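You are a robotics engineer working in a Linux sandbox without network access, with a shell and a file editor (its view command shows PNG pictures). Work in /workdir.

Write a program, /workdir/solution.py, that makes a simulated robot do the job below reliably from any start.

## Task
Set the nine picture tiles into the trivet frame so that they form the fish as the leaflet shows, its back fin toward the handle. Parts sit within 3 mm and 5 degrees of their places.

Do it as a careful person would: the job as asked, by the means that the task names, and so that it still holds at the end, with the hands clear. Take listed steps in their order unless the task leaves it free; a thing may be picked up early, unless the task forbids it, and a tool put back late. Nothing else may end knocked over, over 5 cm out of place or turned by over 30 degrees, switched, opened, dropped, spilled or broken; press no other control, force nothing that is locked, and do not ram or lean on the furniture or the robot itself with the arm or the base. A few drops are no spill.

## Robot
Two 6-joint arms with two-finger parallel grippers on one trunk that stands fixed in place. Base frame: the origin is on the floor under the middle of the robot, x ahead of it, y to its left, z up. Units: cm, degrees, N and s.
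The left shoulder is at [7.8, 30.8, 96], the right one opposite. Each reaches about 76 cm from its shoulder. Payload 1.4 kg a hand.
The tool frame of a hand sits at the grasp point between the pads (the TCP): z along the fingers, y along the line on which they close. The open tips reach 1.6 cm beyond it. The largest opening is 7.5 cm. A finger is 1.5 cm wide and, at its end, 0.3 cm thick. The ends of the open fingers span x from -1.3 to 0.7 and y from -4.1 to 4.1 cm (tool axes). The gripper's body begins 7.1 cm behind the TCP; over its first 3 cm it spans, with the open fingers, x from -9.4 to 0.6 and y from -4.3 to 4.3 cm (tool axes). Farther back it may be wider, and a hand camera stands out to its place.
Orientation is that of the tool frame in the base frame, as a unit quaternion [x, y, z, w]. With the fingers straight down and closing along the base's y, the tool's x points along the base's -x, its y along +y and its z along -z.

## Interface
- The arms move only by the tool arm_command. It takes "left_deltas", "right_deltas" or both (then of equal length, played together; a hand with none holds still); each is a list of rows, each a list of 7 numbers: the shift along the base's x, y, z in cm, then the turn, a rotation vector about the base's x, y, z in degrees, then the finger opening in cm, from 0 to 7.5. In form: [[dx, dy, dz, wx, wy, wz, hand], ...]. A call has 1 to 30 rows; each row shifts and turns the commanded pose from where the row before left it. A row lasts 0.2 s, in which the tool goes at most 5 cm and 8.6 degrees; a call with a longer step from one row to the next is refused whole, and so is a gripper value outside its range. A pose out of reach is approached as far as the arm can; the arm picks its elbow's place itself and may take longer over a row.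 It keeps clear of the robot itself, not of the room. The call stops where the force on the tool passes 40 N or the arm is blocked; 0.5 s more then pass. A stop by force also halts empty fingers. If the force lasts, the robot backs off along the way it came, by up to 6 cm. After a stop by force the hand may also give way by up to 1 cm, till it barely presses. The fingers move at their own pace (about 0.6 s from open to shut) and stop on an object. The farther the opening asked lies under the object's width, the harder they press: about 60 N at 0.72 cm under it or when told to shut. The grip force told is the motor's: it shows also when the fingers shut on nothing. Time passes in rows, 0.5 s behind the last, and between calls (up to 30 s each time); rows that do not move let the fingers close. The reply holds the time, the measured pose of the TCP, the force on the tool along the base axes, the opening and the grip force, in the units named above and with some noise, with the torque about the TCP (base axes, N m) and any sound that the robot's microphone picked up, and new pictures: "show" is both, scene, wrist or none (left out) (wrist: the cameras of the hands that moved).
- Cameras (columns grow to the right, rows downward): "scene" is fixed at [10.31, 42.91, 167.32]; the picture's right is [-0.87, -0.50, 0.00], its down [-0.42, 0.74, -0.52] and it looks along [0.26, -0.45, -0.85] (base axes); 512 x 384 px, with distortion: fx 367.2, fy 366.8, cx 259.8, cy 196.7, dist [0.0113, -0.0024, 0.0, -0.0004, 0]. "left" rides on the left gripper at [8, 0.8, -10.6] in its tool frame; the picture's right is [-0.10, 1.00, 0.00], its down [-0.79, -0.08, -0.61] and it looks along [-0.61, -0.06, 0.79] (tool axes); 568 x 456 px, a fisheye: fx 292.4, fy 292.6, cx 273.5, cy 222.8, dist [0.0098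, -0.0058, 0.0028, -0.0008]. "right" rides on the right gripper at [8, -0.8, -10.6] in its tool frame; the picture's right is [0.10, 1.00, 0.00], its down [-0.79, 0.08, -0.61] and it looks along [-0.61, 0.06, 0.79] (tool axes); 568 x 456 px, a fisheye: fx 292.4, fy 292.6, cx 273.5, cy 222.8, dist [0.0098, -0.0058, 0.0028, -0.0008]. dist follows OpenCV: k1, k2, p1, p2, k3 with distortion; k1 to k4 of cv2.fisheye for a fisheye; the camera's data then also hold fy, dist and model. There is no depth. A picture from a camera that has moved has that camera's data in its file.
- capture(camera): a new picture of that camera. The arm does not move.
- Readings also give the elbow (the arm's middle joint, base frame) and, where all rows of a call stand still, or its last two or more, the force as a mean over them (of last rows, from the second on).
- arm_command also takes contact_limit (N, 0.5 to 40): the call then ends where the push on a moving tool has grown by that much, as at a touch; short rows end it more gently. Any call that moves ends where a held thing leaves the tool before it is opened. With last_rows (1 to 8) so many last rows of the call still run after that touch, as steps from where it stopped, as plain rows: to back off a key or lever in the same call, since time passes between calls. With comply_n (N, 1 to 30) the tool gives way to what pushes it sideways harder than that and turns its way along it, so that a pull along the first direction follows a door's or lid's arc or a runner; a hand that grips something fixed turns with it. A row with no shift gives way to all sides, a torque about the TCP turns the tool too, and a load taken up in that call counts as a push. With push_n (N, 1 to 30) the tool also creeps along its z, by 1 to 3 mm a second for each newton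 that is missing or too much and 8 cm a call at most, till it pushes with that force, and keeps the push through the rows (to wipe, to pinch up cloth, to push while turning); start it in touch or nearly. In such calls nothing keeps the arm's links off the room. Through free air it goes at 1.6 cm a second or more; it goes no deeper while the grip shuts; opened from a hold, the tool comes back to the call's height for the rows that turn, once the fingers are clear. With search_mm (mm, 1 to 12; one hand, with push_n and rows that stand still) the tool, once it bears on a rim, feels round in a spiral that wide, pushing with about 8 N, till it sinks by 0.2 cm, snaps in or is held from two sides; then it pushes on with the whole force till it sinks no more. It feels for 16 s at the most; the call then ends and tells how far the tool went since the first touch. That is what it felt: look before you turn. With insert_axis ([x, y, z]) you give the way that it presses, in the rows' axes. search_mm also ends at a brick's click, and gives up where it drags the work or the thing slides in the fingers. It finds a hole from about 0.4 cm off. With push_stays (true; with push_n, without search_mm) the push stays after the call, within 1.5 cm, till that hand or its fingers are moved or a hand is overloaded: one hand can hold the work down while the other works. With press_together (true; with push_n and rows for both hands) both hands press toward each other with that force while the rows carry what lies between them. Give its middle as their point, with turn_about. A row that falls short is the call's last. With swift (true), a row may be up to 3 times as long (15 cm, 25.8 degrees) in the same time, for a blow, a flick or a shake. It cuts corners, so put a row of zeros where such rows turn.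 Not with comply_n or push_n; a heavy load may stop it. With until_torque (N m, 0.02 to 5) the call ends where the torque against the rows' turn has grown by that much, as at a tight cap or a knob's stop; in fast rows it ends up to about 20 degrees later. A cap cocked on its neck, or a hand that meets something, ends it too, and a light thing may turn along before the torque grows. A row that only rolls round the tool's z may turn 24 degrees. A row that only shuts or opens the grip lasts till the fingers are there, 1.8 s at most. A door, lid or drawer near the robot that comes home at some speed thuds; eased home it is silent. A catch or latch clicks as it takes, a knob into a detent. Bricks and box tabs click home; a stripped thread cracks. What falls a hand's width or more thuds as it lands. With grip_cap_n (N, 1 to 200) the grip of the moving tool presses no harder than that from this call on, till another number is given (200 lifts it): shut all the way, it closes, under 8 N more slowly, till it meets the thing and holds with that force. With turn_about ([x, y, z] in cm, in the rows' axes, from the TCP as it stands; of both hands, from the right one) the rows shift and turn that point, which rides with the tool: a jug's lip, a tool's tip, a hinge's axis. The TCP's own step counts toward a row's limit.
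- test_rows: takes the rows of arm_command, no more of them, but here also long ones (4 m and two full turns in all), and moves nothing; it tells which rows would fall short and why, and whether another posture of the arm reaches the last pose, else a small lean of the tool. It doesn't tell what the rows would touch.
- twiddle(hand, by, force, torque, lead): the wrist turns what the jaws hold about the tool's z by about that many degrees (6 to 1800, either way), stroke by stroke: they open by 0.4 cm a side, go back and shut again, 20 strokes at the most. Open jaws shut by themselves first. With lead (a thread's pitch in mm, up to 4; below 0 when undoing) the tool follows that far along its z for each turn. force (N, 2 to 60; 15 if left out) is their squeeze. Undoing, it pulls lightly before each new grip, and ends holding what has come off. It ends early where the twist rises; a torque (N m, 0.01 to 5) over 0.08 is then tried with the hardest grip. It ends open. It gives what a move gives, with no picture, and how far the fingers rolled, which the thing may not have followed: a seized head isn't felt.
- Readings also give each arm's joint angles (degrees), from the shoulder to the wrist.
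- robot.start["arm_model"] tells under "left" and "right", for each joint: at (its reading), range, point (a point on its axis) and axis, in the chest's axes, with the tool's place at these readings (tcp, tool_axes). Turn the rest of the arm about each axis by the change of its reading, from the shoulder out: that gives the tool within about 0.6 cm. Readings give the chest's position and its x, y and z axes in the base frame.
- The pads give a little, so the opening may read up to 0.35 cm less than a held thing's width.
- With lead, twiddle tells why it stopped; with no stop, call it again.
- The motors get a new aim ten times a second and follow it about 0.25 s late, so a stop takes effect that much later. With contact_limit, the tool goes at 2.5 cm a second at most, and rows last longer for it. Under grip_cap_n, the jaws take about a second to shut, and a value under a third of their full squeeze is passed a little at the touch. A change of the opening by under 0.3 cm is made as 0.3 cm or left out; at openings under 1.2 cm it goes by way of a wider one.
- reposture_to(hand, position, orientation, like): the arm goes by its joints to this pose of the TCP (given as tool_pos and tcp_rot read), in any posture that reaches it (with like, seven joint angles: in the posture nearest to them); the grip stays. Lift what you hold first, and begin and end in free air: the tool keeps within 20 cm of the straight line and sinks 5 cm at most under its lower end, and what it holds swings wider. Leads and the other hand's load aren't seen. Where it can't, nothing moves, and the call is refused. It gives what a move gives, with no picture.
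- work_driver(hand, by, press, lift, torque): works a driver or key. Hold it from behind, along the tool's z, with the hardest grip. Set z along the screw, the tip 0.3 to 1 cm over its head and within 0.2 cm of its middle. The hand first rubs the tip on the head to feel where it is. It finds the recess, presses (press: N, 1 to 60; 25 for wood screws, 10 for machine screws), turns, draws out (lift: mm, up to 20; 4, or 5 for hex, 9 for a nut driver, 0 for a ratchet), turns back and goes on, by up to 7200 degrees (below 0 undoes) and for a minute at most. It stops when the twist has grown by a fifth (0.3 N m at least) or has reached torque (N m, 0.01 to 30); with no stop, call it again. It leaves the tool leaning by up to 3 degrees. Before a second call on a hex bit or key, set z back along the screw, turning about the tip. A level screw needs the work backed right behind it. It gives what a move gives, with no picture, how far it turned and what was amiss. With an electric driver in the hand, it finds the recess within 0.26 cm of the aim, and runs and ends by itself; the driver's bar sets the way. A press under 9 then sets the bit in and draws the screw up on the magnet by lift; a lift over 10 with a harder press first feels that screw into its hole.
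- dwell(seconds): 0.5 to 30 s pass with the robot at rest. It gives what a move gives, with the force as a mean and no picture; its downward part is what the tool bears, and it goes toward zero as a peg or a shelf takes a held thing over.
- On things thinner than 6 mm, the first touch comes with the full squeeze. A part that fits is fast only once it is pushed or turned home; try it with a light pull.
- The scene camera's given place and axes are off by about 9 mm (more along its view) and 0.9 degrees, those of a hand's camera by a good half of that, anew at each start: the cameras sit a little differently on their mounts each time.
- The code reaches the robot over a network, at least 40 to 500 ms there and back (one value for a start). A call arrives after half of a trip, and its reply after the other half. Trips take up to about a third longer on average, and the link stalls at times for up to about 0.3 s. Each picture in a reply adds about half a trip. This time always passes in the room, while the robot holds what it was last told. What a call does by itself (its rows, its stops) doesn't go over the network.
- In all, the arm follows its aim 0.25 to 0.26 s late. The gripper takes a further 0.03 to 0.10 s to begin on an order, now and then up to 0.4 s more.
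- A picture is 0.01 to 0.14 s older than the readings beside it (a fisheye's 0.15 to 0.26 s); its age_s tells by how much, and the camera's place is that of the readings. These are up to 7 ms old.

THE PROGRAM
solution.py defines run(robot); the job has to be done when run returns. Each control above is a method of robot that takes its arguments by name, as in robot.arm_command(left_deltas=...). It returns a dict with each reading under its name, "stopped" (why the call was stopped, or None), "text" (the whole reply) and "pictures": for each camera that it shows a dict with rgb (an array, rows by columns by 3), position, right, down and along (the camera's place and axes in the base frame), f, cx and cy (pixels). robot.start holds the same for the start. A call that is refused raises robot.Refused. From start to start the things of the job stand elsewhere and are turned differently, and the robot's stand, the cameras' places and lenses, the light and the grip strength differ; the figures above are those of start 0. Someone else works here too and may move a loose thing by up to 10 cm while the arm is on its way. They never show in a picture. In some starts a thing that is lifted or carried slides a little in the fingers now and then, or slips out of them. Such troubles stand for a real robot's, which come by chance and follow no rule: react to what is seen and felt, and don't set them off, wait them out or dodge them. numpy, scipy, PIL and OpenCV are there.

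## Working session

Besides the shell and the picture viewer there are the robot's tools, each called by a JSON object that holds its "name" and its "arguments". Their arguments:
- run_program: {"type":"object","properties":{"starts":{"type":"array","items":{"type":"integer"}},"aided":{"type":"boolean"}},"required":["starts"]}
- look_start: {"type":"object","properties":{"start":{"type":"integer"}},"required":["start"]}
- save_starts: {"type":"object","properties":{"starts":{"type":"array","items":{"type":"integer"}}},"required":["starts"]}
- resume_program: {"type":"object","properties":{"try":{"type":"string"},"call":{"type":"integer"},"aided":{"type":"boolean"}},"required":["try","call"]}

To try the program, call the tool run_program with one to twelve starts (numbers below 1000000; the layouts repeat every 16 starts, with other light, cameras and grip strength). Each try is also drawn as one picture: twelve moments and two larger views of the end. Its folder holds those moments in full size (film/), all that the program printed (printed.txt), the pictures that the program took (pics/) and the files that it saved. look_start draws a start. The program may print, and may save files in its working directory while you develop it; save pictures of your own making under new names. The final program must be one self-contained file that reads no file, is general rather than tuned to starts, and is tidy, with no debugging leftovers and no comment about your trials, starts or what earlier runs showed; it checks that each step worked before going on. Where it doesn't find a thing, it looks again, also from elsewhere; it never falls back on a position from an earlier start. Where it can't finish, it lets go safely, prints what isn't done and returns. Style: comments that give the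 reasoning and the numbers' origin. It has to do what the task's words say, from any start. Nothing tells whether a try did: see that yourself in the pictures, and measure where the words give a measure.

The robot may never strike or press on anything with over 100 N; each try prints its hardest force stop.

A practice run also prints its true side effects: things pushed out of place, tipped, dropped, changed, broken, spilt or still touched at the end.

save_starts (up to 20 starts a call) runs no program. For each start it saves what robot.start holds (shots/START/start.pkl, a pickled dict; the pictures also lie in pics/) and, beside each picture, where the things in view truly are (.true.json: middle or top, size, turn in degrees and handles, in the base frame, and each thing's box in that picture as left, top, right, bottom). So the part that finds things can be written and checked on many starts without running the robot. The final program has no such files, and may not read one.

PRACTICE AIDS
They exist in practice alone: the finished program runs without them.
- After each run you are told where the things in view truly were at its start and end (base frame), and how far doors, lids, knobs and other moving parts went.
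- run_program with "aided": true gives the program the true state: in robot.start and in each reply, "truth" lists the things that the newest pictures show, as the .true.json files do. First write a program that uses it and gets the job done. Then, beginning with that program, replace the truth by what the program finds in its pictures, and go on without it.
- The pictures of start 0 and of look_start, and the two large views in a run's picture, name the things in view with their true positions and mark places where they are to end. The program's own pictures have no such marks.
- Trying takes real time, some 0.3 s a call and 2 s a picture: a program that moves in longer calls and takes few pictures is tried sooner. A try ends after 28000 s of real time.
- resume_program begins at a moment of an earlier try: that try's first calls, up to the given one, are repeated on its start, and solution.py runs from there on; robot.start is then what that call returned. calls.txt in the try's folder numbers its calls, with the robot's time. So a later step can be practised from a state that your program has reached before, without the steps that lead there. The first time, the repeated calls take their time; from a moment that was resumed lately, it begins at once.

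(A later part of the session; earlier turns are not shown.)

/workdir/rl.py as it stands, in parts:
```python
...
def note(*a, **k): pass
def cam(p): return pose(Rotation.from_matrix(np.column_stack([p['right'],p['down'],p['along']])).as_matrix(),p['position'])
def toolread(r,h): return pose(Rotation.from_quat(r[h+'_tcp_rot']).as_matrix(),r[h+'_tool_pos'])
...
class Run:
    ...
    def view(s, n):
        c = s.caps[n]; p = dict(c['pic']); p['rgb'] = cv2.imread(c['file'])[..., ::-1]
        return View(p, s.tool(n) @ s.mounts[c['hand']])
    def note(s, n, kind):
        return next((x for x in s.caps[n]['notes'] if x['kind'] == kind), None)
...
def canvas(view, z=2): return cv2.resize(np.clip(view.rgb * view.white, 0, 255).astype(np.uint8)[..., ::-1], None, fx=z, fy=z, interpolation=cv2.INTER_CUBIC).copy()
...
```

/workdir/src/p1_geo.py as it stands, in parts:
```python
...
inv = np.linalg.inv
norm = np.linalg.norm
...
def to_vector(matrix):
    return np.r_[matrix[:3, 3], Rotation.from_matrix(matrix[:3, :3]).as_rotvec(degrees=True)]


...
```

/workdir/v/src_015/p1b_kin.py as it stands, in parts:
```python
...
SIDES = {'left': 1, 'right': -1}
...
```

```bash
cd /workdir && python show.py runs/016_start2 116 182 | grep -v "^    tile\|^    frame" | cut -c1-200
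```

```text
116 r t132.2 1 [ 0.12 -0.33  0.89 -0.48 -5.51  0.08] 6.3 -> [51.54 -8.77 81.16] op 6.31 0.0 F [-0.5  0.7  0.2] 
117 capture right cpu16.7
    placed yellow offset=[-0.09  0.23  0.28  6.13  0.31  0.38] sits=False why=[ 0.55  0.61 15.51]
    nudge yellow hand=right way=(0, 25, 0.0) edge=[ 0.07  2.38  0.   90.  ] out=0.39 front=-0.35
118 r t133.9 2 [ 0.18  3.74 -0.36 -0.05 -0.81  0.12] 0.0 -> [52.1  -4.77 81.54] op 0.0 36.9 F [-6.1 -3.8  0.3] 
119 r t134.9 1 [-0.35 -0.24 -1.75 -0.49  0.61 -0.1 ] 0.0 -> [51.75 -5.04 79.97] op 0.0 36.9 F [ 5.1  1.5 -0.1] 
120 r t135.8 1 [-0.04 -0.   -0.33  0.07  0.25  0.  ] 0.0 -> [51.73 -5.07 79.69] op 0.0 37.2 F [-1.4 -1.2  0.4] 
121 r t136.7 1 [-0.05  0.01 -1.49 -0.01  0.   -0.01] 0.0 -> [51.75 -5.03 78.53] op 0.0 37.1 F [2.1 1.4 2.6] 
122 r t137.5 1 [-0.05 -0.02 -0.44 -0.01  0.17 -0.01] 0.0 -> [51.75 -5.07 78.48] op 0.0 36.6 F [-0.7 -0.8  3.7] 
123 r t138.4 1 [-0.05  0.01 -0.4  -0.02  0.17  0.07] 0.0 -> [51.7  -5.04 78.47] op 0.0 37.1 F [-0.1  0.2  5.5] 
124 r t139.3 1 [-0.03 -1.03 -0.37 -0.01  0.35  0.05] 0.0 -> [51.85 -5.27 78.45] op 0.0 37.3 F [0.2 2.3 6.6] 
125 r t140.2 1 [0.33 0.88 1.73 0.   0.   0.  ] 0.0 -> [51.82 -5.21 78.5 ] op 0.0 36.4 F [-5.4 -3.1  0.2] 
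126 r t141.1 1 [ 0.04  0.02  2.1  -0.    0.    0.  ] 0.0 -> [51.63 -5.36 79.84] op 0.0 36.9 F [-1.7 -0.3 -1.3] 
127 r t142.6 4 [-5.61 -1.78 11.05  3.14 -4.83 17.81] 0.0 -> [46.3  -7.12 91.14] op 0.0 37.1 F [ 1.7  1.5 -0.1] 
128 capture right cpu16.9
129 r t149.2 4 [  5.18  -1.69  -9.83  -2.19   4.57 -17.37] 6.3 -> [50.92 -8.64 81.73] op 6.31 0.1 F [-2.7 -1.6 -0.4] 
130 capture right cpu21.7
    placed yellow offset=[-0.09  0.23  0.29  6.01  0.61  0.28] sits=False why=[ 0.57  0.6  16.41]
    nudge yellow hand=right way=(0, 25, 0.0) edge=[ 0.06  2.38  0.   90.  ] out=0.39 front=-0.35
131 r t150.7 2 [ 0.88  3.4  -0.93 -0.63 -0.96 -1.1 ] 0.0 -> [52.23 -5.24 81.  ] op 0.0 40.9 F [-3.4 -2.   1.1] 
132 r t151.6 1 [-0.36 -0.01 -1.22 -0.3   0.76  0.24] 0.0 -> [51.98 -5.3  79.87] op 0.0 40.8 F [0.8 0.8 0.4] 
133 r t152.5 1 [-0.14  0.03 -0.26  0.06  0.07  0.2 ] 0.0 -> [51.91 -5.3  79.6 ] op 0.0 40.6 F [ 0.  -0.3  0.1] 
134 r t153.4 1 [-0.13  0.03 -1.4   0.07  0.09  0.23] 0.0 -> [51.81 -5.23 78.49] op 0.0 41.1 F [-3.5 -1.5  2.2] 
135 r t154.3 1 [-0.04 -0.02 -0.41  0.1  -0.02 -0.04] 0.0 -> [51.8  -5.23 78.51] op 0.0 40.7 F [1.6 0.2 3.9] 
136 r t155.2 1 [-0.03 -0.02 -0.43  0.1  -0.02 -0.04] 0.0 -> [51.82 -5.32 78.5 ] op 0.0 40.7 F [1.4 1.3 8. ] 
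137 r t156.1 1 [-0.07 -1.1  -0.4   0.22  0.05 -0.05] 0.0 -> [51.92 -5.54 78.44] op 0.0 41.0 F [0.6 3.  5.9] 
138 r t157.0 1 [0.34 0.88 1.72 0.   0.   0.  ] 0.0 -> [51.86 -5.41 78.51] op 0.0 40.4 F [-3.5 -2.5  0. ] 
139 r t157.9 1 [ 0.04  0.02  2.11  0.   -0.   -0.  ] 0.0 -> [51.63 -5.53 79.72] op 0.0 40.9 F [-0.1 -0.3 -1. ] 
140 r t159.4 4 [-5.57 -1.81 11.17  2.46 -4.92 17.89] 0.0 -> [46.6  -7.23 91.58] op 0.0 40.4 F [-0.4 -0.2  0.3] 
141 capture right cpu22.0
142 r t165.6 4 [  4.86  -1.64 -10.27  -2.77   5.5  -17.27] 6.3 -> [50.86 -9.06 81.49] op 6.23 0.2 F [-4.5 -1.9  0.9] 
143 capture right cpu26.4
    placed yellow offset=[-0.1   0.23  0.3   5.94  0.5   0.24] sits=False why=[ 0.57  0.62 16.32]
    nudge yellow hand=right way=(0, 25, 0.0) edge=[ 0.05  2.38  0.   90.  ] out=0.38 front=-0.35
144 r t167.1 2 [ 0.94  3.83 -0.7  -0.05 -1.4  -1.11] 0.0 -> [52.1  -5.15 80.76] op 0.0 40.4 F [-4.6 -2.5 -0.6] 
145 r t168.0 1 [-0.25 -0.07 -0.98 -0.12  0.37 -0.19] 0.0 -> [52.12 -5.2  80.19] op 0.0 40.6 F [-0.1  0.2  0.5] 
146 r t168.8 1 [-0.24 -0.03 -0.49  0.01  0.66  0.08] 0.0 -> [51.77 -5.23 79.38] op 0.0 40.6 F [-5.  -3.  -0.3] 
147 r t169.7 1 [-0.02 -0.01 -1.19  0.08 -0.17  0.13] 0.0 -> [51.68 -5.23 78.47] op 0.0 41.1 F [-2.9 -2.1  2.8] 
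148 r t170.6 1 [ 0.05 -0.01 -0.4  -0.    0.09  0.1 ] 0.0 -> [51.72 -5.28 78.5 ] op 0.0 41.1 F [-1.4 -1.2  2.2] 
149 r t171.5 1 [ 0.02  0.02 -0.42 -0.01  0.09  0.17] 0.0 -> [51.73 -5.27 78.49] op 0.0 41.1 F [-1.4 -0.8  3.9] 
150 r t172.4 1 [-0.01 -1.27 -0.41  0.11  0.19  0.19] 0.0 -> [51.83 -5.5  78.43] op 0.0 41.0 F [1.9 2.7 6.6] 
151 r t173.3 1 [0.1  1.01 1.57 0.   0.   0.  ] 0.0 -> [51.65 -5.41 78.57] op 0.0 41.3 F [-2.5 -2.5  0.5] 
152 r t174.2 1 [ 0.04  0.02  2.06 -0.    0.    0.  ] 0.0 -> [51.46 -5.51 79.7 ] op 0.0 40.6 F [ 2.   1.9 -0.7] 
153 r t175.7 4 [-5.61 -1.84 11.19  2.44 -4.92 17.9 ] 0.0 -> [46.57 -7.28 91.43] op 0.0 41.0 F [5.3 2.6 0.4] 
154 capture right cpu26.6
155 r t181.4 4 [  4.96  -1.7  -10.12  -2.32   5.02 -17.37] 6.3 -> [50.94 -8.93 81.69] op 6.31 0.0 F [-3.3 -1.   0.4] 
156 capture right cpu30.6
    placed yellow offset=[-0.08  0.23  0.29  6.15  0.57  0.28] sits=False why=[ 0.56  0.61 16.37]
    nudge yellow hand=right way=(0, 25, 0.0) edge=[ 0.06  2.38  0.   90.  ] out=0.39 front=-0.35
157 r t182.9 2 [ 0.87  3.71 -0.87 -0.36 -1.12 -1.02] 0.0 -> [51.97 -5.26 80.74] op 0.0 41.2 F [-7.  -3.3  0. ] 
158 r t183.8 1 [-0.14  0.02 -0.93 -0.07  0.32  0.21] 0.0 -> [51.99 -5.21 79.92] op 0.0 40.7 F [-3.7 -2.7  0.5] 
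159 r t184.7 1 [-0.14 -0.02 -0.28  0.09  0.04  0.22] 0.0 -> [51.87 -5.21 79.59] op 0.0 40.6 F [ 5.7  3.7 -0.5] 
160 r t185.6 1 [-0.09 -0.03 -1.37 -0.02  0.15 -0.14] 0.0 -> [51.88 -5.28 78.53] op 0.0 41.3 F [1.4 1.9 0.5] 
161 r t186.5 1 [-0.08  0.03 -0.43  0.05  0.04 -0.03] 0.0 -> [51.85 -5.25 78.51] op 0.0 40.4 F [2.3 0.4 2.1] 
162 r t187.4 1 [-0.06  0.01 -0.41  0.05  0.13 -0.03] 0.0 -> [51.81 -5.27 78.46] op 0.0 41.1 F [ 1.1 -0.1  5.5] 
163 r t188.2 1 [-0.07 -1.41 -0.37  0.11  0.35 -0.07] 0.0 -> [51.95 -5.56 78.43] op 0.0 41.2 F [1.3 2.7 5.1] 
164 r t189.1 1 [0.44 1.15 1.52 0.   0.   0.  ] 0.0 -> [51.84 -5.36 78.48] op 0.0 40.6 F [-5.1 -1.9 -0.9] 
165 r t190.0 1 [ 0.04  0.02  2.15 -0.    0.   -0.  ] 0.0 -> [51.53 -5.56 79.78] op 0.0 40.5 F [-0.9 -1.4 -1.2] 
166 r t191.5 4 [-5.49 -1.74 11.11  2.56 -5.24 18.15] 0.0 -> [46.7  -7.3  91.28] op 0.0 40.3 F [ 3.3  2.6 -0.2] 
167 capture right cpu30.8
168 r t197.2 4 [  4.75  -1.52  -9.97  -2.62   5.03 -16.95] 6.3 -> [50.94 -8.62 81.81] op 6.31 0.1 F [0.2 0.1 0.6] 
169 capture right cpu34.6
    placed yellow offset=[-0.09  0.23  0.29  5.81  0.63  0.18] sits=False why=[ 0.56  0.59 16.43]
    nudge yellow hand=right way=(0, 25, 0.0) edge=[ 0.04  2.38  0.   90.  ] out=0.38 front=-0.35
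170 r t198.9 2 [ 0.83  3.43 -1.   -0.05 -0.9  -1.5 ] 0.0 -> [51.97 -5.4  80.77] op 0.0 39.4 F [-6.6 -4.1  0.7] 
171 r t199.8 1 [-0.17  0.15 -0.97 -0.37  0.16  0.29] 0.0 -> [51.88 -5.16 80.04] op 0.0 39.5 F [-0.8 -0.3  0.5] 
172 r t200.7 1 [-0.09 -0.03 -0.37 -0.05  0.29  0.06] 0.0 -> [51.79 -5.22 79.44] op 0.0 39.6 F [-6.  -4.4  1.6] 
173 r t201.7 1 [-0.05  0.   -1.23  0.21 -0.05  0.13] 0.0 -> [51.77 -5.22 78.52] op 0.0 39.9 F [-5.2 -3.3  0. ] 
174 r t202.6 1 [-0.03  0.   -0.43  0.01  0.14  0.16] 0.0 -> [51.78 -5.22 78.49] op 0.0 39.6 F [-3.1 -1.7  1.7] 
175 r t203.5 1 [-0.04  0.   -0.41 -0.04  0.13 -0.01] 0.0 -> [51.77 -5.21 78.47] op 0.0 39.8 F [-1.6 -0.9  4.7] 
176 r t204.3 1 [-0.07 -1.58 -0.39  0.11  0.36 -0.03] 0.0 -> [51.9  -5.51 78.39] op 0.0 39.8 F [-4.  -0.2  3.5] 
177 r t205.2 1 [0.28 1.3  1.46 0.   0.   0.  ] 0.0 -> [51.81 -5.27 78.54] op 0.0 40.2 F [-1.8 -3.3  0.8] 
178 r t206.1 1 [ 0.04  0.02  2.09 -0.    0.    0.  ] 0.0 -> [51.5  -5.51 79.63] op 0.0 39.8 F [ 0.1  0.5 -1.4] 
179 r t207.6 4 [-5.49 -1.7  11.26  2.49 -5.26 17.9 ] 0.0 -> [46.82 -7.18 91.64] op 0.0 39.9 F [4.4 2.3 0.1] 
180 capture right cpu34.9
    plan yellow hand=right way=(270, 0, 0.0) spot=None
181 r t216.3 22 [   4.78   -1.66   -9.53    9.23   21.35 -109.47] 6.3 -> [50.99 -9.01 82.09] op 6.31 0.0 F [-4.4 -1.7  0.2] 
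182 capture right cpu38.3
```

```bash
cd /workdir && python - <<'EOF'
from rl import *
R=Run('runs/016_start2')
for e in R.L:
    if e['kind']=='call' and 118<=e['n']<=130:
        print(e['n'], e['reply']['text'][:600].replace('\n',' | ') if e['n'] in (123,124,125,126) else '')
c=R.caps[117]; print([ (t['name'],t['centre'],t['size']) for t in c['truth'] if 'tile' in t['name'] or 'frame' in t['name']])
im=np.hstack([canvas(R.view(n),1) for n in (117,510)])
cv2.imwrite('v/a.png',im)
EOF
```

```text
118 
119 
120 
121 
122 
123 t: 138.4 | left_tool_pos: [27.17, 37.4, 94.04] | left_tcp_rot: [0.072, 0.997, 0.016, -0.008] | left_ft_force: [-0.4, 0.0, 0.0] | left_wrist_torque: [0.03, -0.02, 0.0] | left_opening: 6.31 | left_grip_force: 0.1 | left_joint angles: [-13.5, -0.7, 0.0, 114.5, 66.4, 92.0, -21.8] | left_elbow: [7.62, 30.4, 122.41] | right_tool_pos: [51.7, -5.04, 78.47] | right_tcp_rot: [0.017, 0.984, -0.023, 0.175] | right_ft_force: [-0.1, 0.2, 5.5] | right_wrist_torque: [-0.02, 0.0, -0.02] | right_opening: 0.0 | right_grip_force: 37.1 | right_joint angles: [30.2, 59.3, 0.0, 60.0, 44.5, 102.6, 30.3] | right_elbow: [27.32, -17.59, 109.48] | right j
124 t: 139.3 | left_tool_pos: [27.17, 37.4, 94.04] | left_tcp_rot: [0.072, 0.997, 0.016, -0.008] | left_ft_force: [-0.2, 0.1, 0.1] | left_wrist_torque: [-0.03, -0.01, -0.01] | left_opening: 6.31 | left_grip_force: 0.0 | left_joint angles: [-13.5, -0.7, 0.0, 114.5, 66.4, 92.0, -21.8] | left_elbow: [7.62, 30.4, 122.41] | right_tool_pos: [51.85, -5.27, 78.45] | right_tcp_rot: [0.013, 0.983, -0.018, 0.18] | right_ft_force: [0.2, 2.3, 6.6] | right_wrist_torque: [-0.04, 0.02, -0.04] | right_opening: 0.0 | right_grip_force: 37.3 | right_joint angles: [29.9, 58.5, 0.0, 61.9, 42.7, 102.2, 29.6] | right_elbow: [27.21, -17.81, 109.82]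 | righ
125 t: 140.2 | left_tool_pos: [27.17, 37.4, 94.04] | left_tcp_rot: [0.072, 0.997, 0.016, -0.008] | left_ft_force: [-0.7, -0.5, 0.7] | left_wrist_torque: [0.04, -0.04, -0.01] | left_opening: 6.31 | left_grip_force: 0.0 | left_joint angles: [-13.5, -0.7, 0.0, 114.5, 66.4, 92.0, -21.8] | left_elbow: [7.62, 30.4, 122.41] | right_tool_pos: [51.82, -5.21, 78.5] | right_tcp_rot: [0.014, 0.985, -0.025, 0.168] | right_ft_force: [-5.4, -3.1, 0.2] | right_wrist_torque: [0.04, -0.03, -0.03] | right_opening: 0.0 | right_grip_force: 36.4 | right_joint angles: [29.9, 60.3, 0.0, 57.9, 46.4, 102.2, 30.0] | right_elbow: [27.59, -17.6, 109.11] | rig
126 t: 141.1 | left_tool_pos: [27.18, 37.4, 94.04] | left_tcp_rot: [0.072, 0.997, 0.016, -0.008] | left_ft_force: [-0.6, -0.1, -1.0] | left_wrist_torque: [0.02, 0.04, -0.02] | left_opening: 6.31 | left_grip_force: 0.1 | left_joint angles: [-13.5, -0.7, 0.0, 114.5, 66.4, 92.0, -21.8] | left_elbow: [7.62, 30.4, 122.41] | right_tool_pos: [51.63, -5.36, 79.84] | right_tcp_rot: [0.013, 0.987, -0.029, 0.16] | right_ft_force: [-1.7, -0.3, -1.3] | right_wrist_torque: [0.03, -0.06, -0.03] | right_opening: 0.0 | right_grip_force: 36.9 | right_joint angles: [29.9, 59.9, 0.0, 55.5, 50.2, 102.2, 29.9] | right_elbow: [27.5, -17.6, 109.2] | righ
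127 
128 
129 
130 
[('teal picture tile', [51.1, -2.8, 76.7], [4.8, 4.8, 1.5]), ('yellow picture tile', [51.1, -7.7, 77.0], [4.8, 4.8, 1.5]), ('blue picture tile', [51.2, 10.5, 75.7], [4.8, 4.8, 1.5]), ('pink picture tile', [44.9, -23.4, 75.7], [4.8, 4.8, 1.5]), ('orange picture tile', [40.5, 15.9, 75.7], [4.8, 4.8, 1.5]), ('green picture tile', [56.6, -23.0, 75.7], [4.8, 4.8, 1.5]), ('purple picture tile', [32.1, -7.3, 75.7], [4.8, 4.8, 1.5]), ('red picture tile', [56.2, 31.1, 75.7], [4.8, 4.8, 1.5]), ('grey picture tile', [53.6, -37.9, 75.7], [4.8, 4.8, 1.5]), ('trivet frame', [47.7, -8.0, 75.8], [18.1, 21.7, 1.7])]
```

```bash
cd /workdir && cat > t27.py <<'EOF'
# lag (aim - read) after each call, by hand
from rl import *
import sys
for d in sys.argv[1:]:
    L=pickle.load(open(d+'/log.pkl','rb'))
    aim={}; out={'left':[], 'right':[]}
    for e in L:
        if e['kind']!='call': continue
        r=e['reply']
        if e['call']=='start': aim={h:np.array(r[h+'_tool_pos']) for h in SIDES}
        if e['call']=='arm_command':
            h='left' if 'left_deltas' in e['args'] else 'right'
            rows=np.array(e['args'][h+'_deltas']); aim[h]=aim[h]+rows[:,:3].sum(0)
            if r['stopped'] or 'as far as' in r['text']: aim[h]=np.array(r[h+'_tool_pos'])
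            out[h].append(np.r_[aim[h]-r[h+'_tool_pos'], rows[:,2].sum(), e['n']])
    for h,o in out.items():
        o=np.array(o); dn=o[o[:,3]<-0.8]; up=o[o[:,3]>0.8]
        print(d,h,len(o),'mean',o[:,:3].mean(0),'std',o[:,:3].std(0),'max',norm(o[:,:3],axis=1).max().round(2),'down z',np.percentile(dn[:,2],[10,50,90]),'up z',np.percentile(up[:,2],[10,50,90]))
EOF
python t27.py runs/014_start1 runs/016_start2 runs/013_start1 runs/007_start5; python show.py runs/016_start2 510 523 | grep -v "^    tile\|^    frame" | cut -c1-200
```

```text
runs/014_start1 left 80 mean [ 0.06 -0.05  0.02] std [0.11 0.15 0.29] max 1.04 down z [-0.38 -0.24  0.07] up z [-0.    0.31  0.7 ]
runs/014_start1 right 146 mean [0.07 0.06 0.19] std [0.13 0.11 0.28] max 0.88 down z [-0.24  0.    0.15] up z [0.24 0.55 0.74]
runs/016_start2 left 61 mean [-0.02 -0.05 -0.05] std [0.14 0.12 0.37] max 1.31 down z [-0.52 -0.26  0.03] up z [-0.01  0.3   0.93]
runs/016_start2 right 401 mean [ 0.1  -0.02  0.06] std [0.25 0.17 0.52] max 2.12 down z [-0.38 -0.1   0.09] up z [-0.07  0.46  0.85]
runs/013_start1 left 4 mean [ 0.02 -0.04 -0.07] std [0.2  0.04 0.16] max 0.35 down z [-0.3  -0.14  0.03] up z [-0.01 -0.01 -0.01]
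510 capture right cpu75.4
    placed orange offset=[ 0.17 -0.06  0.28  0.21 -5.36  0.58] sits=False why=[ 0.51  0.74 15.73]
    nudge orange hand=right way=(0, 20, 0.0) edge=[ 2.38 -0.14  0.    0.  ] out=0.32 front=-0.17
511 r t625.6 1 [ 3.33  0.19 -0.8   0.7  -0.2   0.17] 0.0 -> [50.58 -8.68 81.82] op 0.0 41.2 F [-4.2 -2.1  0.1] 
512 r t626.5 1 [-0.28 -0.28 -1.87 -0.04  0.83 -0.15] 0.0 -> [50.06 -9.06 79.73] op 0.0 40.6 F [ 3.9  3.  -0.2] 
513 r t627.4 1 [ 0.14  0.04 -0.05  0.35 -0.06 -0.06] 0.0 -> [50.23 -9.07 79.64] op 0.0 40.3 F [-0.2 -0.2 -0.1] 
514 r t628.3 1 [-0.    0.05 -1.27  0.01 -0.16  0.07] 0.0 -> [50.32 -9.05 78.63] op 0.0 40.8 F [2.4 1.2 3.6] 
515 r t629.2 1 [-0.06  0.03 -0.4  -0.06  0.1   0.04] 0.0 -> [50.28 -8.95 78.61] op 0.0 40.2 F [-2.9 -1.2  4.6] 
516 r t630.1 1 [-0.04 -0.04 -0.38 -0.13  0.1  -0.04] 0.0 -> [50.3  -8.98 78.61] op 0.0 40.7 F [ 0.9 -0.5  6.1] 
517 r t631.0 1 [-1.05 -0.07 -0.34 -0.2   0.18 -0.05] 0.0 -> [50.16 -8.89 78.57] op 0.0 41.1 F [3.  0.7 4.4] 
518 r t631.9 1 [1.1  0.25 1.45 0.   0.   0.  ] 0.0 -> [50.31 -8.96 78.63] op 0.0 40.8 F [-4.2 -1.9  0. ] 
519 r t632.8 1 [ 0.04  0.02  2.19 -0.    0.    0.  ] 0.0 -> [49.84 -9.12 79.91] op 0.0 40.8 F [-1.  -0.3 -2.1] 
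520 r t634.2 4 [-5.3  -1.78 11.02  3.93 -9.84 17.59] 0.0 -> [ 45.06 -10.74  91.63] op 0.0 41.4 F [-2.8 -1.1 -0.6] 
521 capture right cpu75.7
522 r t640.4 4 [  1.43   1.63 -10.05  -4.08   9.5  -16.86] 6.3 -> [46.2  -9.09 81.64] op 6.23 0.0 F [-4.5 -2.9 -0.2] 
523 capture right cpu79.9
    placed orange offset=[ 0.19 -0.05  0.25  0.33 -5.69  0.62] sits=False why=[ 0.5   0.77 16.17]
    nudge orange hand=right way=(0, 20, 0.0) edge=[ 2.38 -0.13  0.    0.  ] out=0.35 front=-0.17Traceback (most recent call last):
  File "/workdir/t27.py", line 18, in <module>
    print(d,h,len(o),'mean',o[:,:3].mean(0),'std',o[:,:3].std(0),'max',norm(o[:,:3],axis=1).max().round(2),'down z',np.percentile(dn[:,2],[10,50,90]),'up z',np.percentile(up[:,2],[10,50,90]))
                                                                                                                                                             ~~~~~~~~~~~~~^^^^^^^^^^^^^^^^^^^^
    return _quantile_unchecked(
        a, q, axis, out, overwrite_input, method, keepdims, weights)
    return _ureduce(a,
                    func=_quantile_ureduce_func,
    ...<5 lines>...
                    overwrite_input=overwrite_input,
                    method=method)
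    r = func(a, **kwargs)
    result = _quantile(arr,
                       quantiles=q,
    ...<2 lines>...
                       out=out,
                       weights=wgt)
    slices_having_nans = np.isnan(arr[-1, ...])
                                  ~~~^^^^^^^^^
IndexError: index -1 is out of bounds for axis 0 with size 0
```

```bash
cd /workdir && python show.py runs/016_start2 180 275 | grep -v "^    tile .*None" | cut -c1-200 | grep -v "^[0-9]* [lr] t.* 1 \[" | head -90
```

```text
180 capture right cpu34.9
    frame  expected=[48.37 -6.98 75.    1.8 ] agree=245 found=248
    tile yellow match=0.96 tile=[53.22 -6.52 78.38  2.57] expected=[53.49 -3.   76.5   0.  ]
    frame  expected=[48.15 -6.91 75.    2.15] agree=231 found=235
    tile blue match=0.79 tile=[ 52.75  11.68  77.17 -58.83] expected=[53.49 -3.   76.5   0.  ]
    plan yellow hand=right way=(270, 0, 0.0) spot=None
181 r t216.3 22 [   4.78   -1.66   -9.53    9.23   21.35 -109.47] 6.3 -> [50.99 -9.01 82.09] op 6.31 0.0 F [-4.4 -1.7  0.2] 
182 capture right cpu38.3
    tile yellow match=0.93 tile=[51.81 -6.87 77.05  2.62] expected=[53.22 -6.5  77.87  2.57]
    frame  expected=[48.16 -6.91 75.    2.16] agree=368 found=379
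191 r t229.3 21 [ -5.65  -1.96  10.67  -3.99 -21.05 110.66] 6.3 -> [ 44.59 -10.96  91.25] op 6.31 0.1 F [ 1.3  0.8 -0.4] 
192 capture right cpu38.9
    frame  expected=[46.53 -7.33 75.    2.08] agree=350 found=358
    tile yellow match=0.92 tile=[53.12 -6.79 78.42  2.28] expected=[52.07 -7.06 76.5   0.  ]
    frame  expected=[48.2  -7.08 75.    1.85] agree=331 found=339
    tile green match=0.8 tile=[ 59.42 -21.78  76.78 170.74] expected=[52.07 -7.06 76.5   0.  ]
    plan yellow hand=right way=(270, 0, 0.0) spot=None
193 r t238.8 20 [   6.89    1.84   -9.01    8.49   20.66 -110.5 ] 6.3 -> [51.03 -9.25 81.89] op 6.31 0.0 F [-1.1  0.1 -0.4] 
194 capture right cpu43.2
    tile yellow match=0.95 tile=[53.67 -6.47 78.29  2.33] expected=[53.12 -6.79 78.04  2.28]
    frame  expected=[48.21 -7.08 75.    1.84] agree=358 found=372
197 capture right cpu43.4
    tile yellow match=0.94 tile=[53.64 -6.38 78.28  2.62] expected=[53.67 -6.47 78.29  2.33]
    frame  expected=[48.5  -6.83 75.    1.78] agree=334 found=346
200 capture right cpu43.6
    tile yellow match=0.92 tile=[53.67 -6.48 78.34  2.34] expected=[53.64 -6.38 78.28  2.62]
    frame  expected=[48.47 -6.77 75.    1.99] agree=306 found=321
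201 r t245.4 2 [0. 0. 0. 0. 0. 0.] 4.1 -> [51.92 -8.75 77.92] op 4.71 51.9 F [-0.6  0.2  0.6] 
    gripped yellow miss=[ 0.1  -0.03  0.13 -0.26 -0.93 -0.19] opening=4.71
205 capture right cpu43.7
    tile yellow match=0.94 tile=[53.79 -6.75 81.66  2.64] expected=[53.78 -6.73 81.59  2.45]
    frame  expected=[48.51 -6.88 75.    1.86] agree=338 found=352
206 r t253.4 21 [ -6.01  -1.93   9.45  -4.09 -14.65 108.98] 4.1 -> [ 46.09 -10.82  90.54] op 4.71 52.3 F [ 2.4  1.2 -0.5] 
207 capture right cpu43.9
    frame  expected=[47.29 -7.25 75.    2.08] agree=344 found=346
    tile green match=0.83 tile=[ 59.33 -21.76  76.93 170.6 ] expected=[53.78 -6.92 76.5   0.  ]
208 r t261.1 19 [   5.67    1.64   -9.73    3.42   14.95 -109.71] 4.1 -> [52.04 -9.13 81.35] op 4.71 51.7 F [-3.1 -1.6 -1.5] 
209 capture right cpu46.9
    tile yellow match=0.93 tile=[53.72 -6.85 81.55  2.37] expected=[53.72 -6.85 81.55  2.24]
    frame  expected=[48.23 -7.06 75.    1.8 ] agree=299 found=308
210 r t266.4 21 [ -6.01  -1.93   9.56  -4.08 -14.68 109.41] 4.1 -> [ 45.7  -11.07  90.37] op 4.71 52.0 F [ 0.9  1.7 -1.3] 
211 capture right cpu47.1
    frame  expected=[48.71 -6.72 75.    1.8 ] agree=361 found=367
    tile green match=0.84 tile=[ 59.21 -21.7   77.03 171.13] expected=[53.71 -7.02 76.5   0.  ]
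212 r t274.3 19 [   6.06    1.9    -9.56    4.1    14.71 -109.53] 4.1 -> [52.14 -9.1  81.78] op 4.71 52.0 F [1.  0.9 0.8] 
213 capture right cpu50.3
    tile yellow match=0.93 tile=[53.82 -6.81 81.99  2.35] expected=[53.82 -6.82 81.99  2.37]
    frame  expected=[48.23 -7.06 75.    1.89] agree=307 found=315
214 r t279.6 21 [ -6.02  -1.93   9.13  -4.3  -14.52 109.34] 4.1 -> [ 45.73 -11.09  89.95] op 4.71 51.6 F [-0.1  0.  -2.2] 
215 capture right cpu50.5
    frame  expected=[48.84 -6.68 75.    1.74] agree=367 found=372
    tile green match=0.81 tile=[ 59.33 -21.71  76.9  170.62] expected=[53.8  -6.99 76.5   0.  ]
216 r t286.6 7 [-12.61 -13.73  -8.15 -10.5   26.44  25.66] 4.1 -> [ 33.35 -24.7   82.33] op 4.71 51.9 F [-3.2 -0.3 -0.6] 
217 r t287.8 2 [-0.32 -0.15 -5.11 -1.28  0.48  0.32] 4.1 -> [ 33.04 -24.9   77.39] op 4.71 51.3 F [ 1.3 -0.5  5. ] 
219 r t290.0 2 [0. 0. 0. 0. 0. 0.] 6.3 -> [ 33.01 -24.87  77.42] op 6.31 0.1 F [0.6 0.3 0.2] 
220 r t291.1 2 [ 0.09  0.02  4.46  0.   -0.   -0.  ] 6.3 -> [ 32.89 -24.89  81.52] op 6.31 0.0 F [-0.2 -0.3 -1.2] 
    plan yellow hand=right way=(180, 0, 0.0) spot=[ 35.54 -23.64  76.5  -60.  ]
221 r t294.3 12 [  0.48   0.25   0.16  -8.57  -2.48 -89.43] 6.3 -> [ 33.36 -24.51  81.79] op 6.31 0.1 F [-3.   0.3 -0.5] 
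222 capture right cpu55.2
    tile yellow match=0.93 tile=[ 35.41 -23.79  76.61 133.92] expected=[ 35.54 -23.64  76.5  135.  ]
225 capture right cpu55.3
    tile yellow match=0.94 tile=[ 35.51 -23.78  76.58 134.22] expected=[ 35.41 -23.79  76.61 133.92]
229 capture right cpu55.4
    tile yellow match=0.93 tile=[ 35.56 -23.78  76.53 134.38] expected=[ 35.51 -23.78  76.58 134.22]
230 r t301.6 2 [0. 0. 0. 0. 0. 0.] 4.1 -> [ 33.3  -24.79  77.33] op 4.71 51.7 F [-1.7 -0.3  0.3] 
    gripped yellow miss=[-0.01 -0.   -0.1   0.11  0.13  0.4 ] opening=4.71
231 r t302.7 2 [ 0.09  0.01  4.36 -0.    0.   -0.  ] 4.1 -> [ 33.23 -24.77  81.24] op 4.71 51.4 F [-0.6  0.1 -1.6] 
232 r t307.6 21 [ -0.4   -0.41   0.33  16.98   5.1  164.55] 4.1 -> [ 32.74 -25.23  81.65] op 4.71 52.0 F [ 0.8 -0.8 -0.9] 
233 r t308.6 2 [-0.01  0.02 -4.66 -0.12 -0.74  0.15] 4.1 -> [ 32.72 -25.17  77.21] op 4.71 51.7 F [ 1.4 -0.1  0.5] 
235 r t310.8 2 [0. 0. 0. 0. 0. 0.] 6.3 -> [ 32.44 -25.17  76.98] op 6.31 0.1 F [ 1.1  0.  -1.2] 
236 r t311.9 2 [ 0.09  0.03  4.49  0.   -0.    0.  ] 6.3 -> [ 32.56 -25.14  81.32] op 6.31 0.1 F [ 1.9  0.4 -0.5] 
    plan yellow hand=right way=(90, 20, 0.0) spot=None
237 r t315.5 14 [  0.04   0.31  -0.11   8.43  -7.7  -91.2 ] 6.3 -> [ 32.72 -24.61  81.37] op 6.31 0.1 F [ 2.7  0.2 -0.9] 
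238 capture right cpu55.6
    tile yellow match=0.95 tile=[ 35.36 -23.71  76.57 -60.4 ] expected=[ 35.54 -23.64  76.5  -60.  ]
241 capture right cpu55.7
    tile yellow match=0.96 tile=[ 35.39 -23.65  76.52 -60.1 ] expected=[ 35.36 -23.71  76.57 -60.4 ]
245 capture right cpu55.8
    tile yellow match=0.94 tile=[ 35.41 -23.6   76.49 -60.  ] expected=[ 35.39 -23.65  76.52 -60.1 ]
246 r t322.2 2 [0. 0. 0. 0. 0. 0.] 4.1 -> [ 32.46 -24.88  76.82] op 4.67 52.4 F [0.6 0.3 1.5] 
    gripped yellow miss=[-0.06 -0.1  -0.08  0.28 -0.09  0.36] opening=4.67
247 r t323.4 2 [ 0.09  0.02  4.4   0.   -0.   -0.  ] 4.1 -> [ 32.2  -24.93  80.83] op 4.67 52.2 F [ 0.4 -0.2 -2.8] 
248 r t325.6 8 [19.06 15.57  0.3   5.36  1.76 61.56] 4.1 -> [51.29 -9.79 80.96] op 4.67 52.1 F [-1.  -0.6 -0.1] 
249 capture right cpu55.9
    tile yellow match=0.92 tile=[53.42 -7.25 80.73  1.69] expected=[53.44 -7.31 80.78  1.74]
    frame  expected=[48.19 -7.02 75.    1.84] agree=318 found=337
250 r t329.2 11 [ -5.53  -1.82   9.96  -0.21 -10.17 -71.5 ] 4.1 -> [ 45.87 -11.24  90.87] op 4.67 52.2 F [ 1.1  1.1 -1.4] 
251 capture right cpu56.3
    frame  expected=[45.88 -7.85 75.    2.11] agree=174 found=245
    tile green match=0.84 tile=[ 59.33 -21.64  76.94 170.9 ] expected=[53.46 -7.59 76.5   0.  ]
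```

```bash
cd /workdir && python - <<'EOF'
from rl import *
R=Run('runs/016_start2')
st=R.L[0]['reply']
given={h: inv(toolread(st,h))@cam(st['pictures'][h]) for h in SIDES}
for n,c in R.caps.items():
    h=c['hand']; d=to_vector(inv(toolread(c['rd'],h))@cam(c['pic'])@inv(given[h]))
    f=R.note(n,'frame')
    if norm(d[:3])>0.1 or n in (182,205,209,213,249,194): print(n,h,d,c['pic'].get('age_s'), None if not f or f['fit'] is None else to_vector(f['fit']), c['rd'][h+'_joint angles'])
EOF
```

```text
4 left [-0.11 -0.02  0.07  0.02 -0.22 -0.04] 0.177 None [7.4, -0.7, 0.0, 105.9, 50.5, 92.6, 6.5]
13 right [ 0.01  0.11 -0.01 -0.07  0.06 -0.1 ] 0.215 None [27.2, -0.6, 0.0, 110.3, 37.9, 92.8, 4.2]
27 right [-0.46  0.22 -0.31 -0.4  -0.8   0.28] 0.194 [47.95 -7.13 75.19 -0.32  0.71  1.83] [31.5, 58.6, 0.0, 55.3, 50.8, 103.3, 31.3]
52 right [ 0.35 -0.25  0.22  0.37  0.57 -0.08] 0.192 [48.76 -6.47 75.9   0.54 -0.76  1.82] [32.2, 55.4, 0.0, 61.2, 43.7, 105.5, 31.5]
87 right [-0.03 -0.16 -0.07 -0.02 -0.2   0.11] 0.193 None [49.6, 52.3, 0.0, 65.8, 60.9, 72.1, -64.3]
89 right [-0.01 -0.1  -0.07  0.01 -0.16 -0.06] 0.192 None [49.9, 56.5, 0.0, 63.3, 59.9, 72.0, -64.7]
92 right [ 0.01 -0.11 -0.04 -0.07 -0.12  0.04] 0.206 None [49.9, 57.8, 0.0, 65.2, 56.0, 71.7, -64.6]
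128 right [-0.03 -0.15 -0.08  0.03  0.24  0.19] 0.19 [48.15 -6.89 75.48  0.16 -0.18  2.12] [30.6, 31.6, 0.0, 80.3, 44.9, 96.7, 14.1]
141 right [ 0.13 -0.01  0.01  0.23  0.29 -0.18] 0.186 [48.12 -6.95 75.46  0.24 -0.01  2.1 ] [30.3, 30.8, 0.0, 80.7, 44.1, 96.5, 13.9]
154 right [ 0.04  0.1   0.03  0.04  0.03 -0.15] 0.212 [48.2  -7.05 75.49  0.29 -0.07  1.91] [30.3, 31.4, 0.0, 80.1, 44.8, 96.8, 13.9]
156 right [-0.14 -0.01 -0.01 -0.01 -0.2   0.04] 0.203 [48.38 -7.   75.5   0.29 -0.2   1.68] [26.4, 51.2, 0.0, 67.8, 45.4, 100.3, 26.2]
182 right [ 0.24  0.41 -0.49 -0.78  0.24 -0.07] 0.193 [46.53 -7.33 74.44 -0.61  2.62  2.08] [18.1, 60.4, 0.0, 51.1, 73.6, 83.7, 109.5]
194 right [ 0.3   0.11 -0.3  -0.26  0.04 -0.12] 0.199 [48.5  -6.83 75.54  0.38 -0.1   1.78] [18.1, 59.4, 0.0, 53.4, 71.9, 84.5, 110.3]
200 right [ 0.16 -0.06 -0.04  0.27 -0.07 -0.05] 0.188 [48.51 -6.88 75.5   0.34 -0.19  1.86] [18.1, 64.8, 0.0, 51.8, 67.6, 84.1, 110.3]
205 right [ 0.21  0.23 -0.42 -0.56  0.29  0.06] 0.189 [47.29 -7.25 74.72 -0.75  2.27  2.08] [20.4, 67.5, 0.0, 37.3, 81.7, 91.5, 112.3]
209 right [ 0.07  0.02 -0.06  0.16 -0.07 -0.05] 0.206 [48.71 -6.72 75.56  0.29  0.08  1.8 ] [20.2, 67.2, 0.0, 38.1, 81.3, 91.4, 112.5]
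213 right [ 0.07 -0.05 -0.01  0.17 -0.2  -0.06] 0.202 [48.84 -6.68 75.71  0.43  0.06  1.74] [20.3, 66.9, 0.0, 37.8, 81.6, 91.6, 112.5]
249 right [ 0.3   0.11  0.58 -1.    0.38  0.43] 0.188 [45.88 -7.85 73.91 -1.02  2.98  2.11] [22.4, 66.5, 0.0, 39.9, 73.3, 72.0, -63.1]
253 right [-0.33 -0.37 -0.36  0.59 -0.5  -0.23] 0.204 [47.81 -7.12 75.11 -0.05  0.78  1.91] [23.0, 61.8, 0.0, 46.9, 69.0, 72.2, -61.4]
273 right [-0.05 -0.1  -0.06  0.04 -0.05  0.12] 0.191 [48.72 -6.51 75.67  0.6  -0.2   2.12] [23.0, 68.1, 0.0, 37.2, 72.9, 71.8, -62.7]
276 left [-0.08 -0.1  -0.01  0.14  0.03  0.1 ] 0.177 None [24.7, 54.8, 0.0, 60.4, 53.0, 83.9, -40.9]
294 right [ 0.05 -0.12 -0.08  0.01 -0.27  0.06] 0.211 None [56.6, 53.0, 0.0, 65.6, 67.4, 90.2, -103.5]
296 right [-0.09 -0.2  -0.09  0.13 -0.12 -0.22] 0.196 None [56.9, 57.0, 0.0, 63.8, 66.2, 90.3, -103.4]
306 right [ 0.11 -0.03  0.02  0.29 -0.02  0.05] 0.196 [48.62 -6.9  75.63  0.29  0.04  1.81] [14.9, 64.4, 0.0, 44.3, 79.2, 90.4, 107.5]
323 right [ 0.11 -0.03 -0.03  0.15 -0.18  0.06] 0.205 [48.27 -6.93 75.43  0.03 -0.    2.06] [14.2, 57.9, 0.0, 63.1, 62.7, 90.0, 106.4]
330 right [ 0.11 -0.   -0.04  0.15  0.01 -0.01] 0.209 [48.27 -6.96 75.37 -0.32  0.02  2.11] [14.3, 58.9, 0.0, 61.5, 64.0, 90.9, 106.7]
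336 right [ 0.11 -0.02 -0.03  0.26 -0.07  0.02] 0.217 [48.27 -7.06 75.35 -0.38 -0.08  1.96] [13.7, 56.7, 0.0, 65.3, 62.9, 90.9, 106.1]
339 right [ 0.11 -0.05 -0.02  0.18 -0.08  0.07] 0.208 [48.24 -7.07 75.37 -0.36  0.14  1.91] [13.7, 54.4, 0.0, 63.3, 66.5, 90.9, 106.0]
355 right [-0.48  0.15 -0.34 -0.3  -0.9   0.06] 0.197 [47.83 -7.5  75.08 -0.27  1.21  2.63] [19.5, 58.2, 0.0, 51.2, 62.5, 95.2, 21.4]
357 right [-0.06 -0.34  0.32  0.9  -0.4   0.01] 0.193 [ 47.94  -6.92  75.47  -1.41 -10.25   4.94] [13.3, 58.5, 0.0, 57.1, 72.2, 90.5, 104.7]
361 right [ 0.12  0.   -0.08  0.07 -0.02 -0.09] 0.208 [48.53 -7.12 75.4  -0.17  0.36  2.54] [13.9, 60.0, 0.0, 50.9, 75.7, 91.1, 105.2]
382 right [-0.01 -0.08 -0.07  0.09 -0.12  0.04] 0.215 None [14.0, 51.7, 0.0, 79.4, 55.9, 90.4, -48.2]
428 right [-0.08 -0.05 -0.05  0.03 -0.16  0.07] 0.215 [48.56 -6.87 75.51  0.51  0.07  2.77] [32.4, 58.9, 0.0, 59.1, 54.5, 94.3, 18.3]
433 right [ 0.04  0.12 -0.07 -0.03 -0.05 -0.18] 0.217 [48.55 -6.95 75.52  0.21  0.03  2.61] [32.3, 57.9, 0.0, 53.0, 62.0, 98.2, 33.0]
479 right [ 0.05  0.11 -0.09 -0.02  0.05  0.01] 0.205 None [48.2, 56.9, 0.0, 57.8, 72.4, 95.5, 97.7]
490 right [-0.02 -0.09 -0.05  0.05 -0.08  0.02] 0.195 [48.51 -6.98 75.54  0.68  0.5   2.69] [30.4, 61.0, 0.0, 50.2, 74.2, 85.7, -58.3]
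507 right [-0.05 -0.09 -0.06  0.07 -0.16  0.03] 0.194 [48.58 -7.04 75.55  0.54  0.44  2.69] [29.3, 61.6, 0.0, 50.9, 72.8, 84.6, -59.1]
535 right [ 0.05  0.12 -0.03  0.   -0.   -0.06] 0.215 [48.43 -6.98 75.42  0.2  -0.14  2.72] [28.0, 45.0, 0.0, 78.4, 45.4, 98.5, 27.5]
559 right [ 0.1  -0.05  0.08  0.06  0.11  0.02] 0.205 [48.2  -7.03 75.41  0.13  0.09  3.01] [26.8, 24.4, 0.0, 90.0, 41.7, 94.1, 10.3]
561 right [ 0.02  0.11 -0.04  0.06  0.02 -0.13] 0.209 [48.44 -6.97 75.42  0.3  -0.21  2.69] [28.0, 44.6, 0.0, 79.3, 44.9, 98.7, 27.8]
572 right [ 0.07 -0.08  0.04  0.17  0.14  0.08] 0.213 [48.19 -7.01 75.37  0.24  0.16  3.11] [27.0, 23.7, 0.0, 91.7, 40.3, 94.0, 10.8]
```

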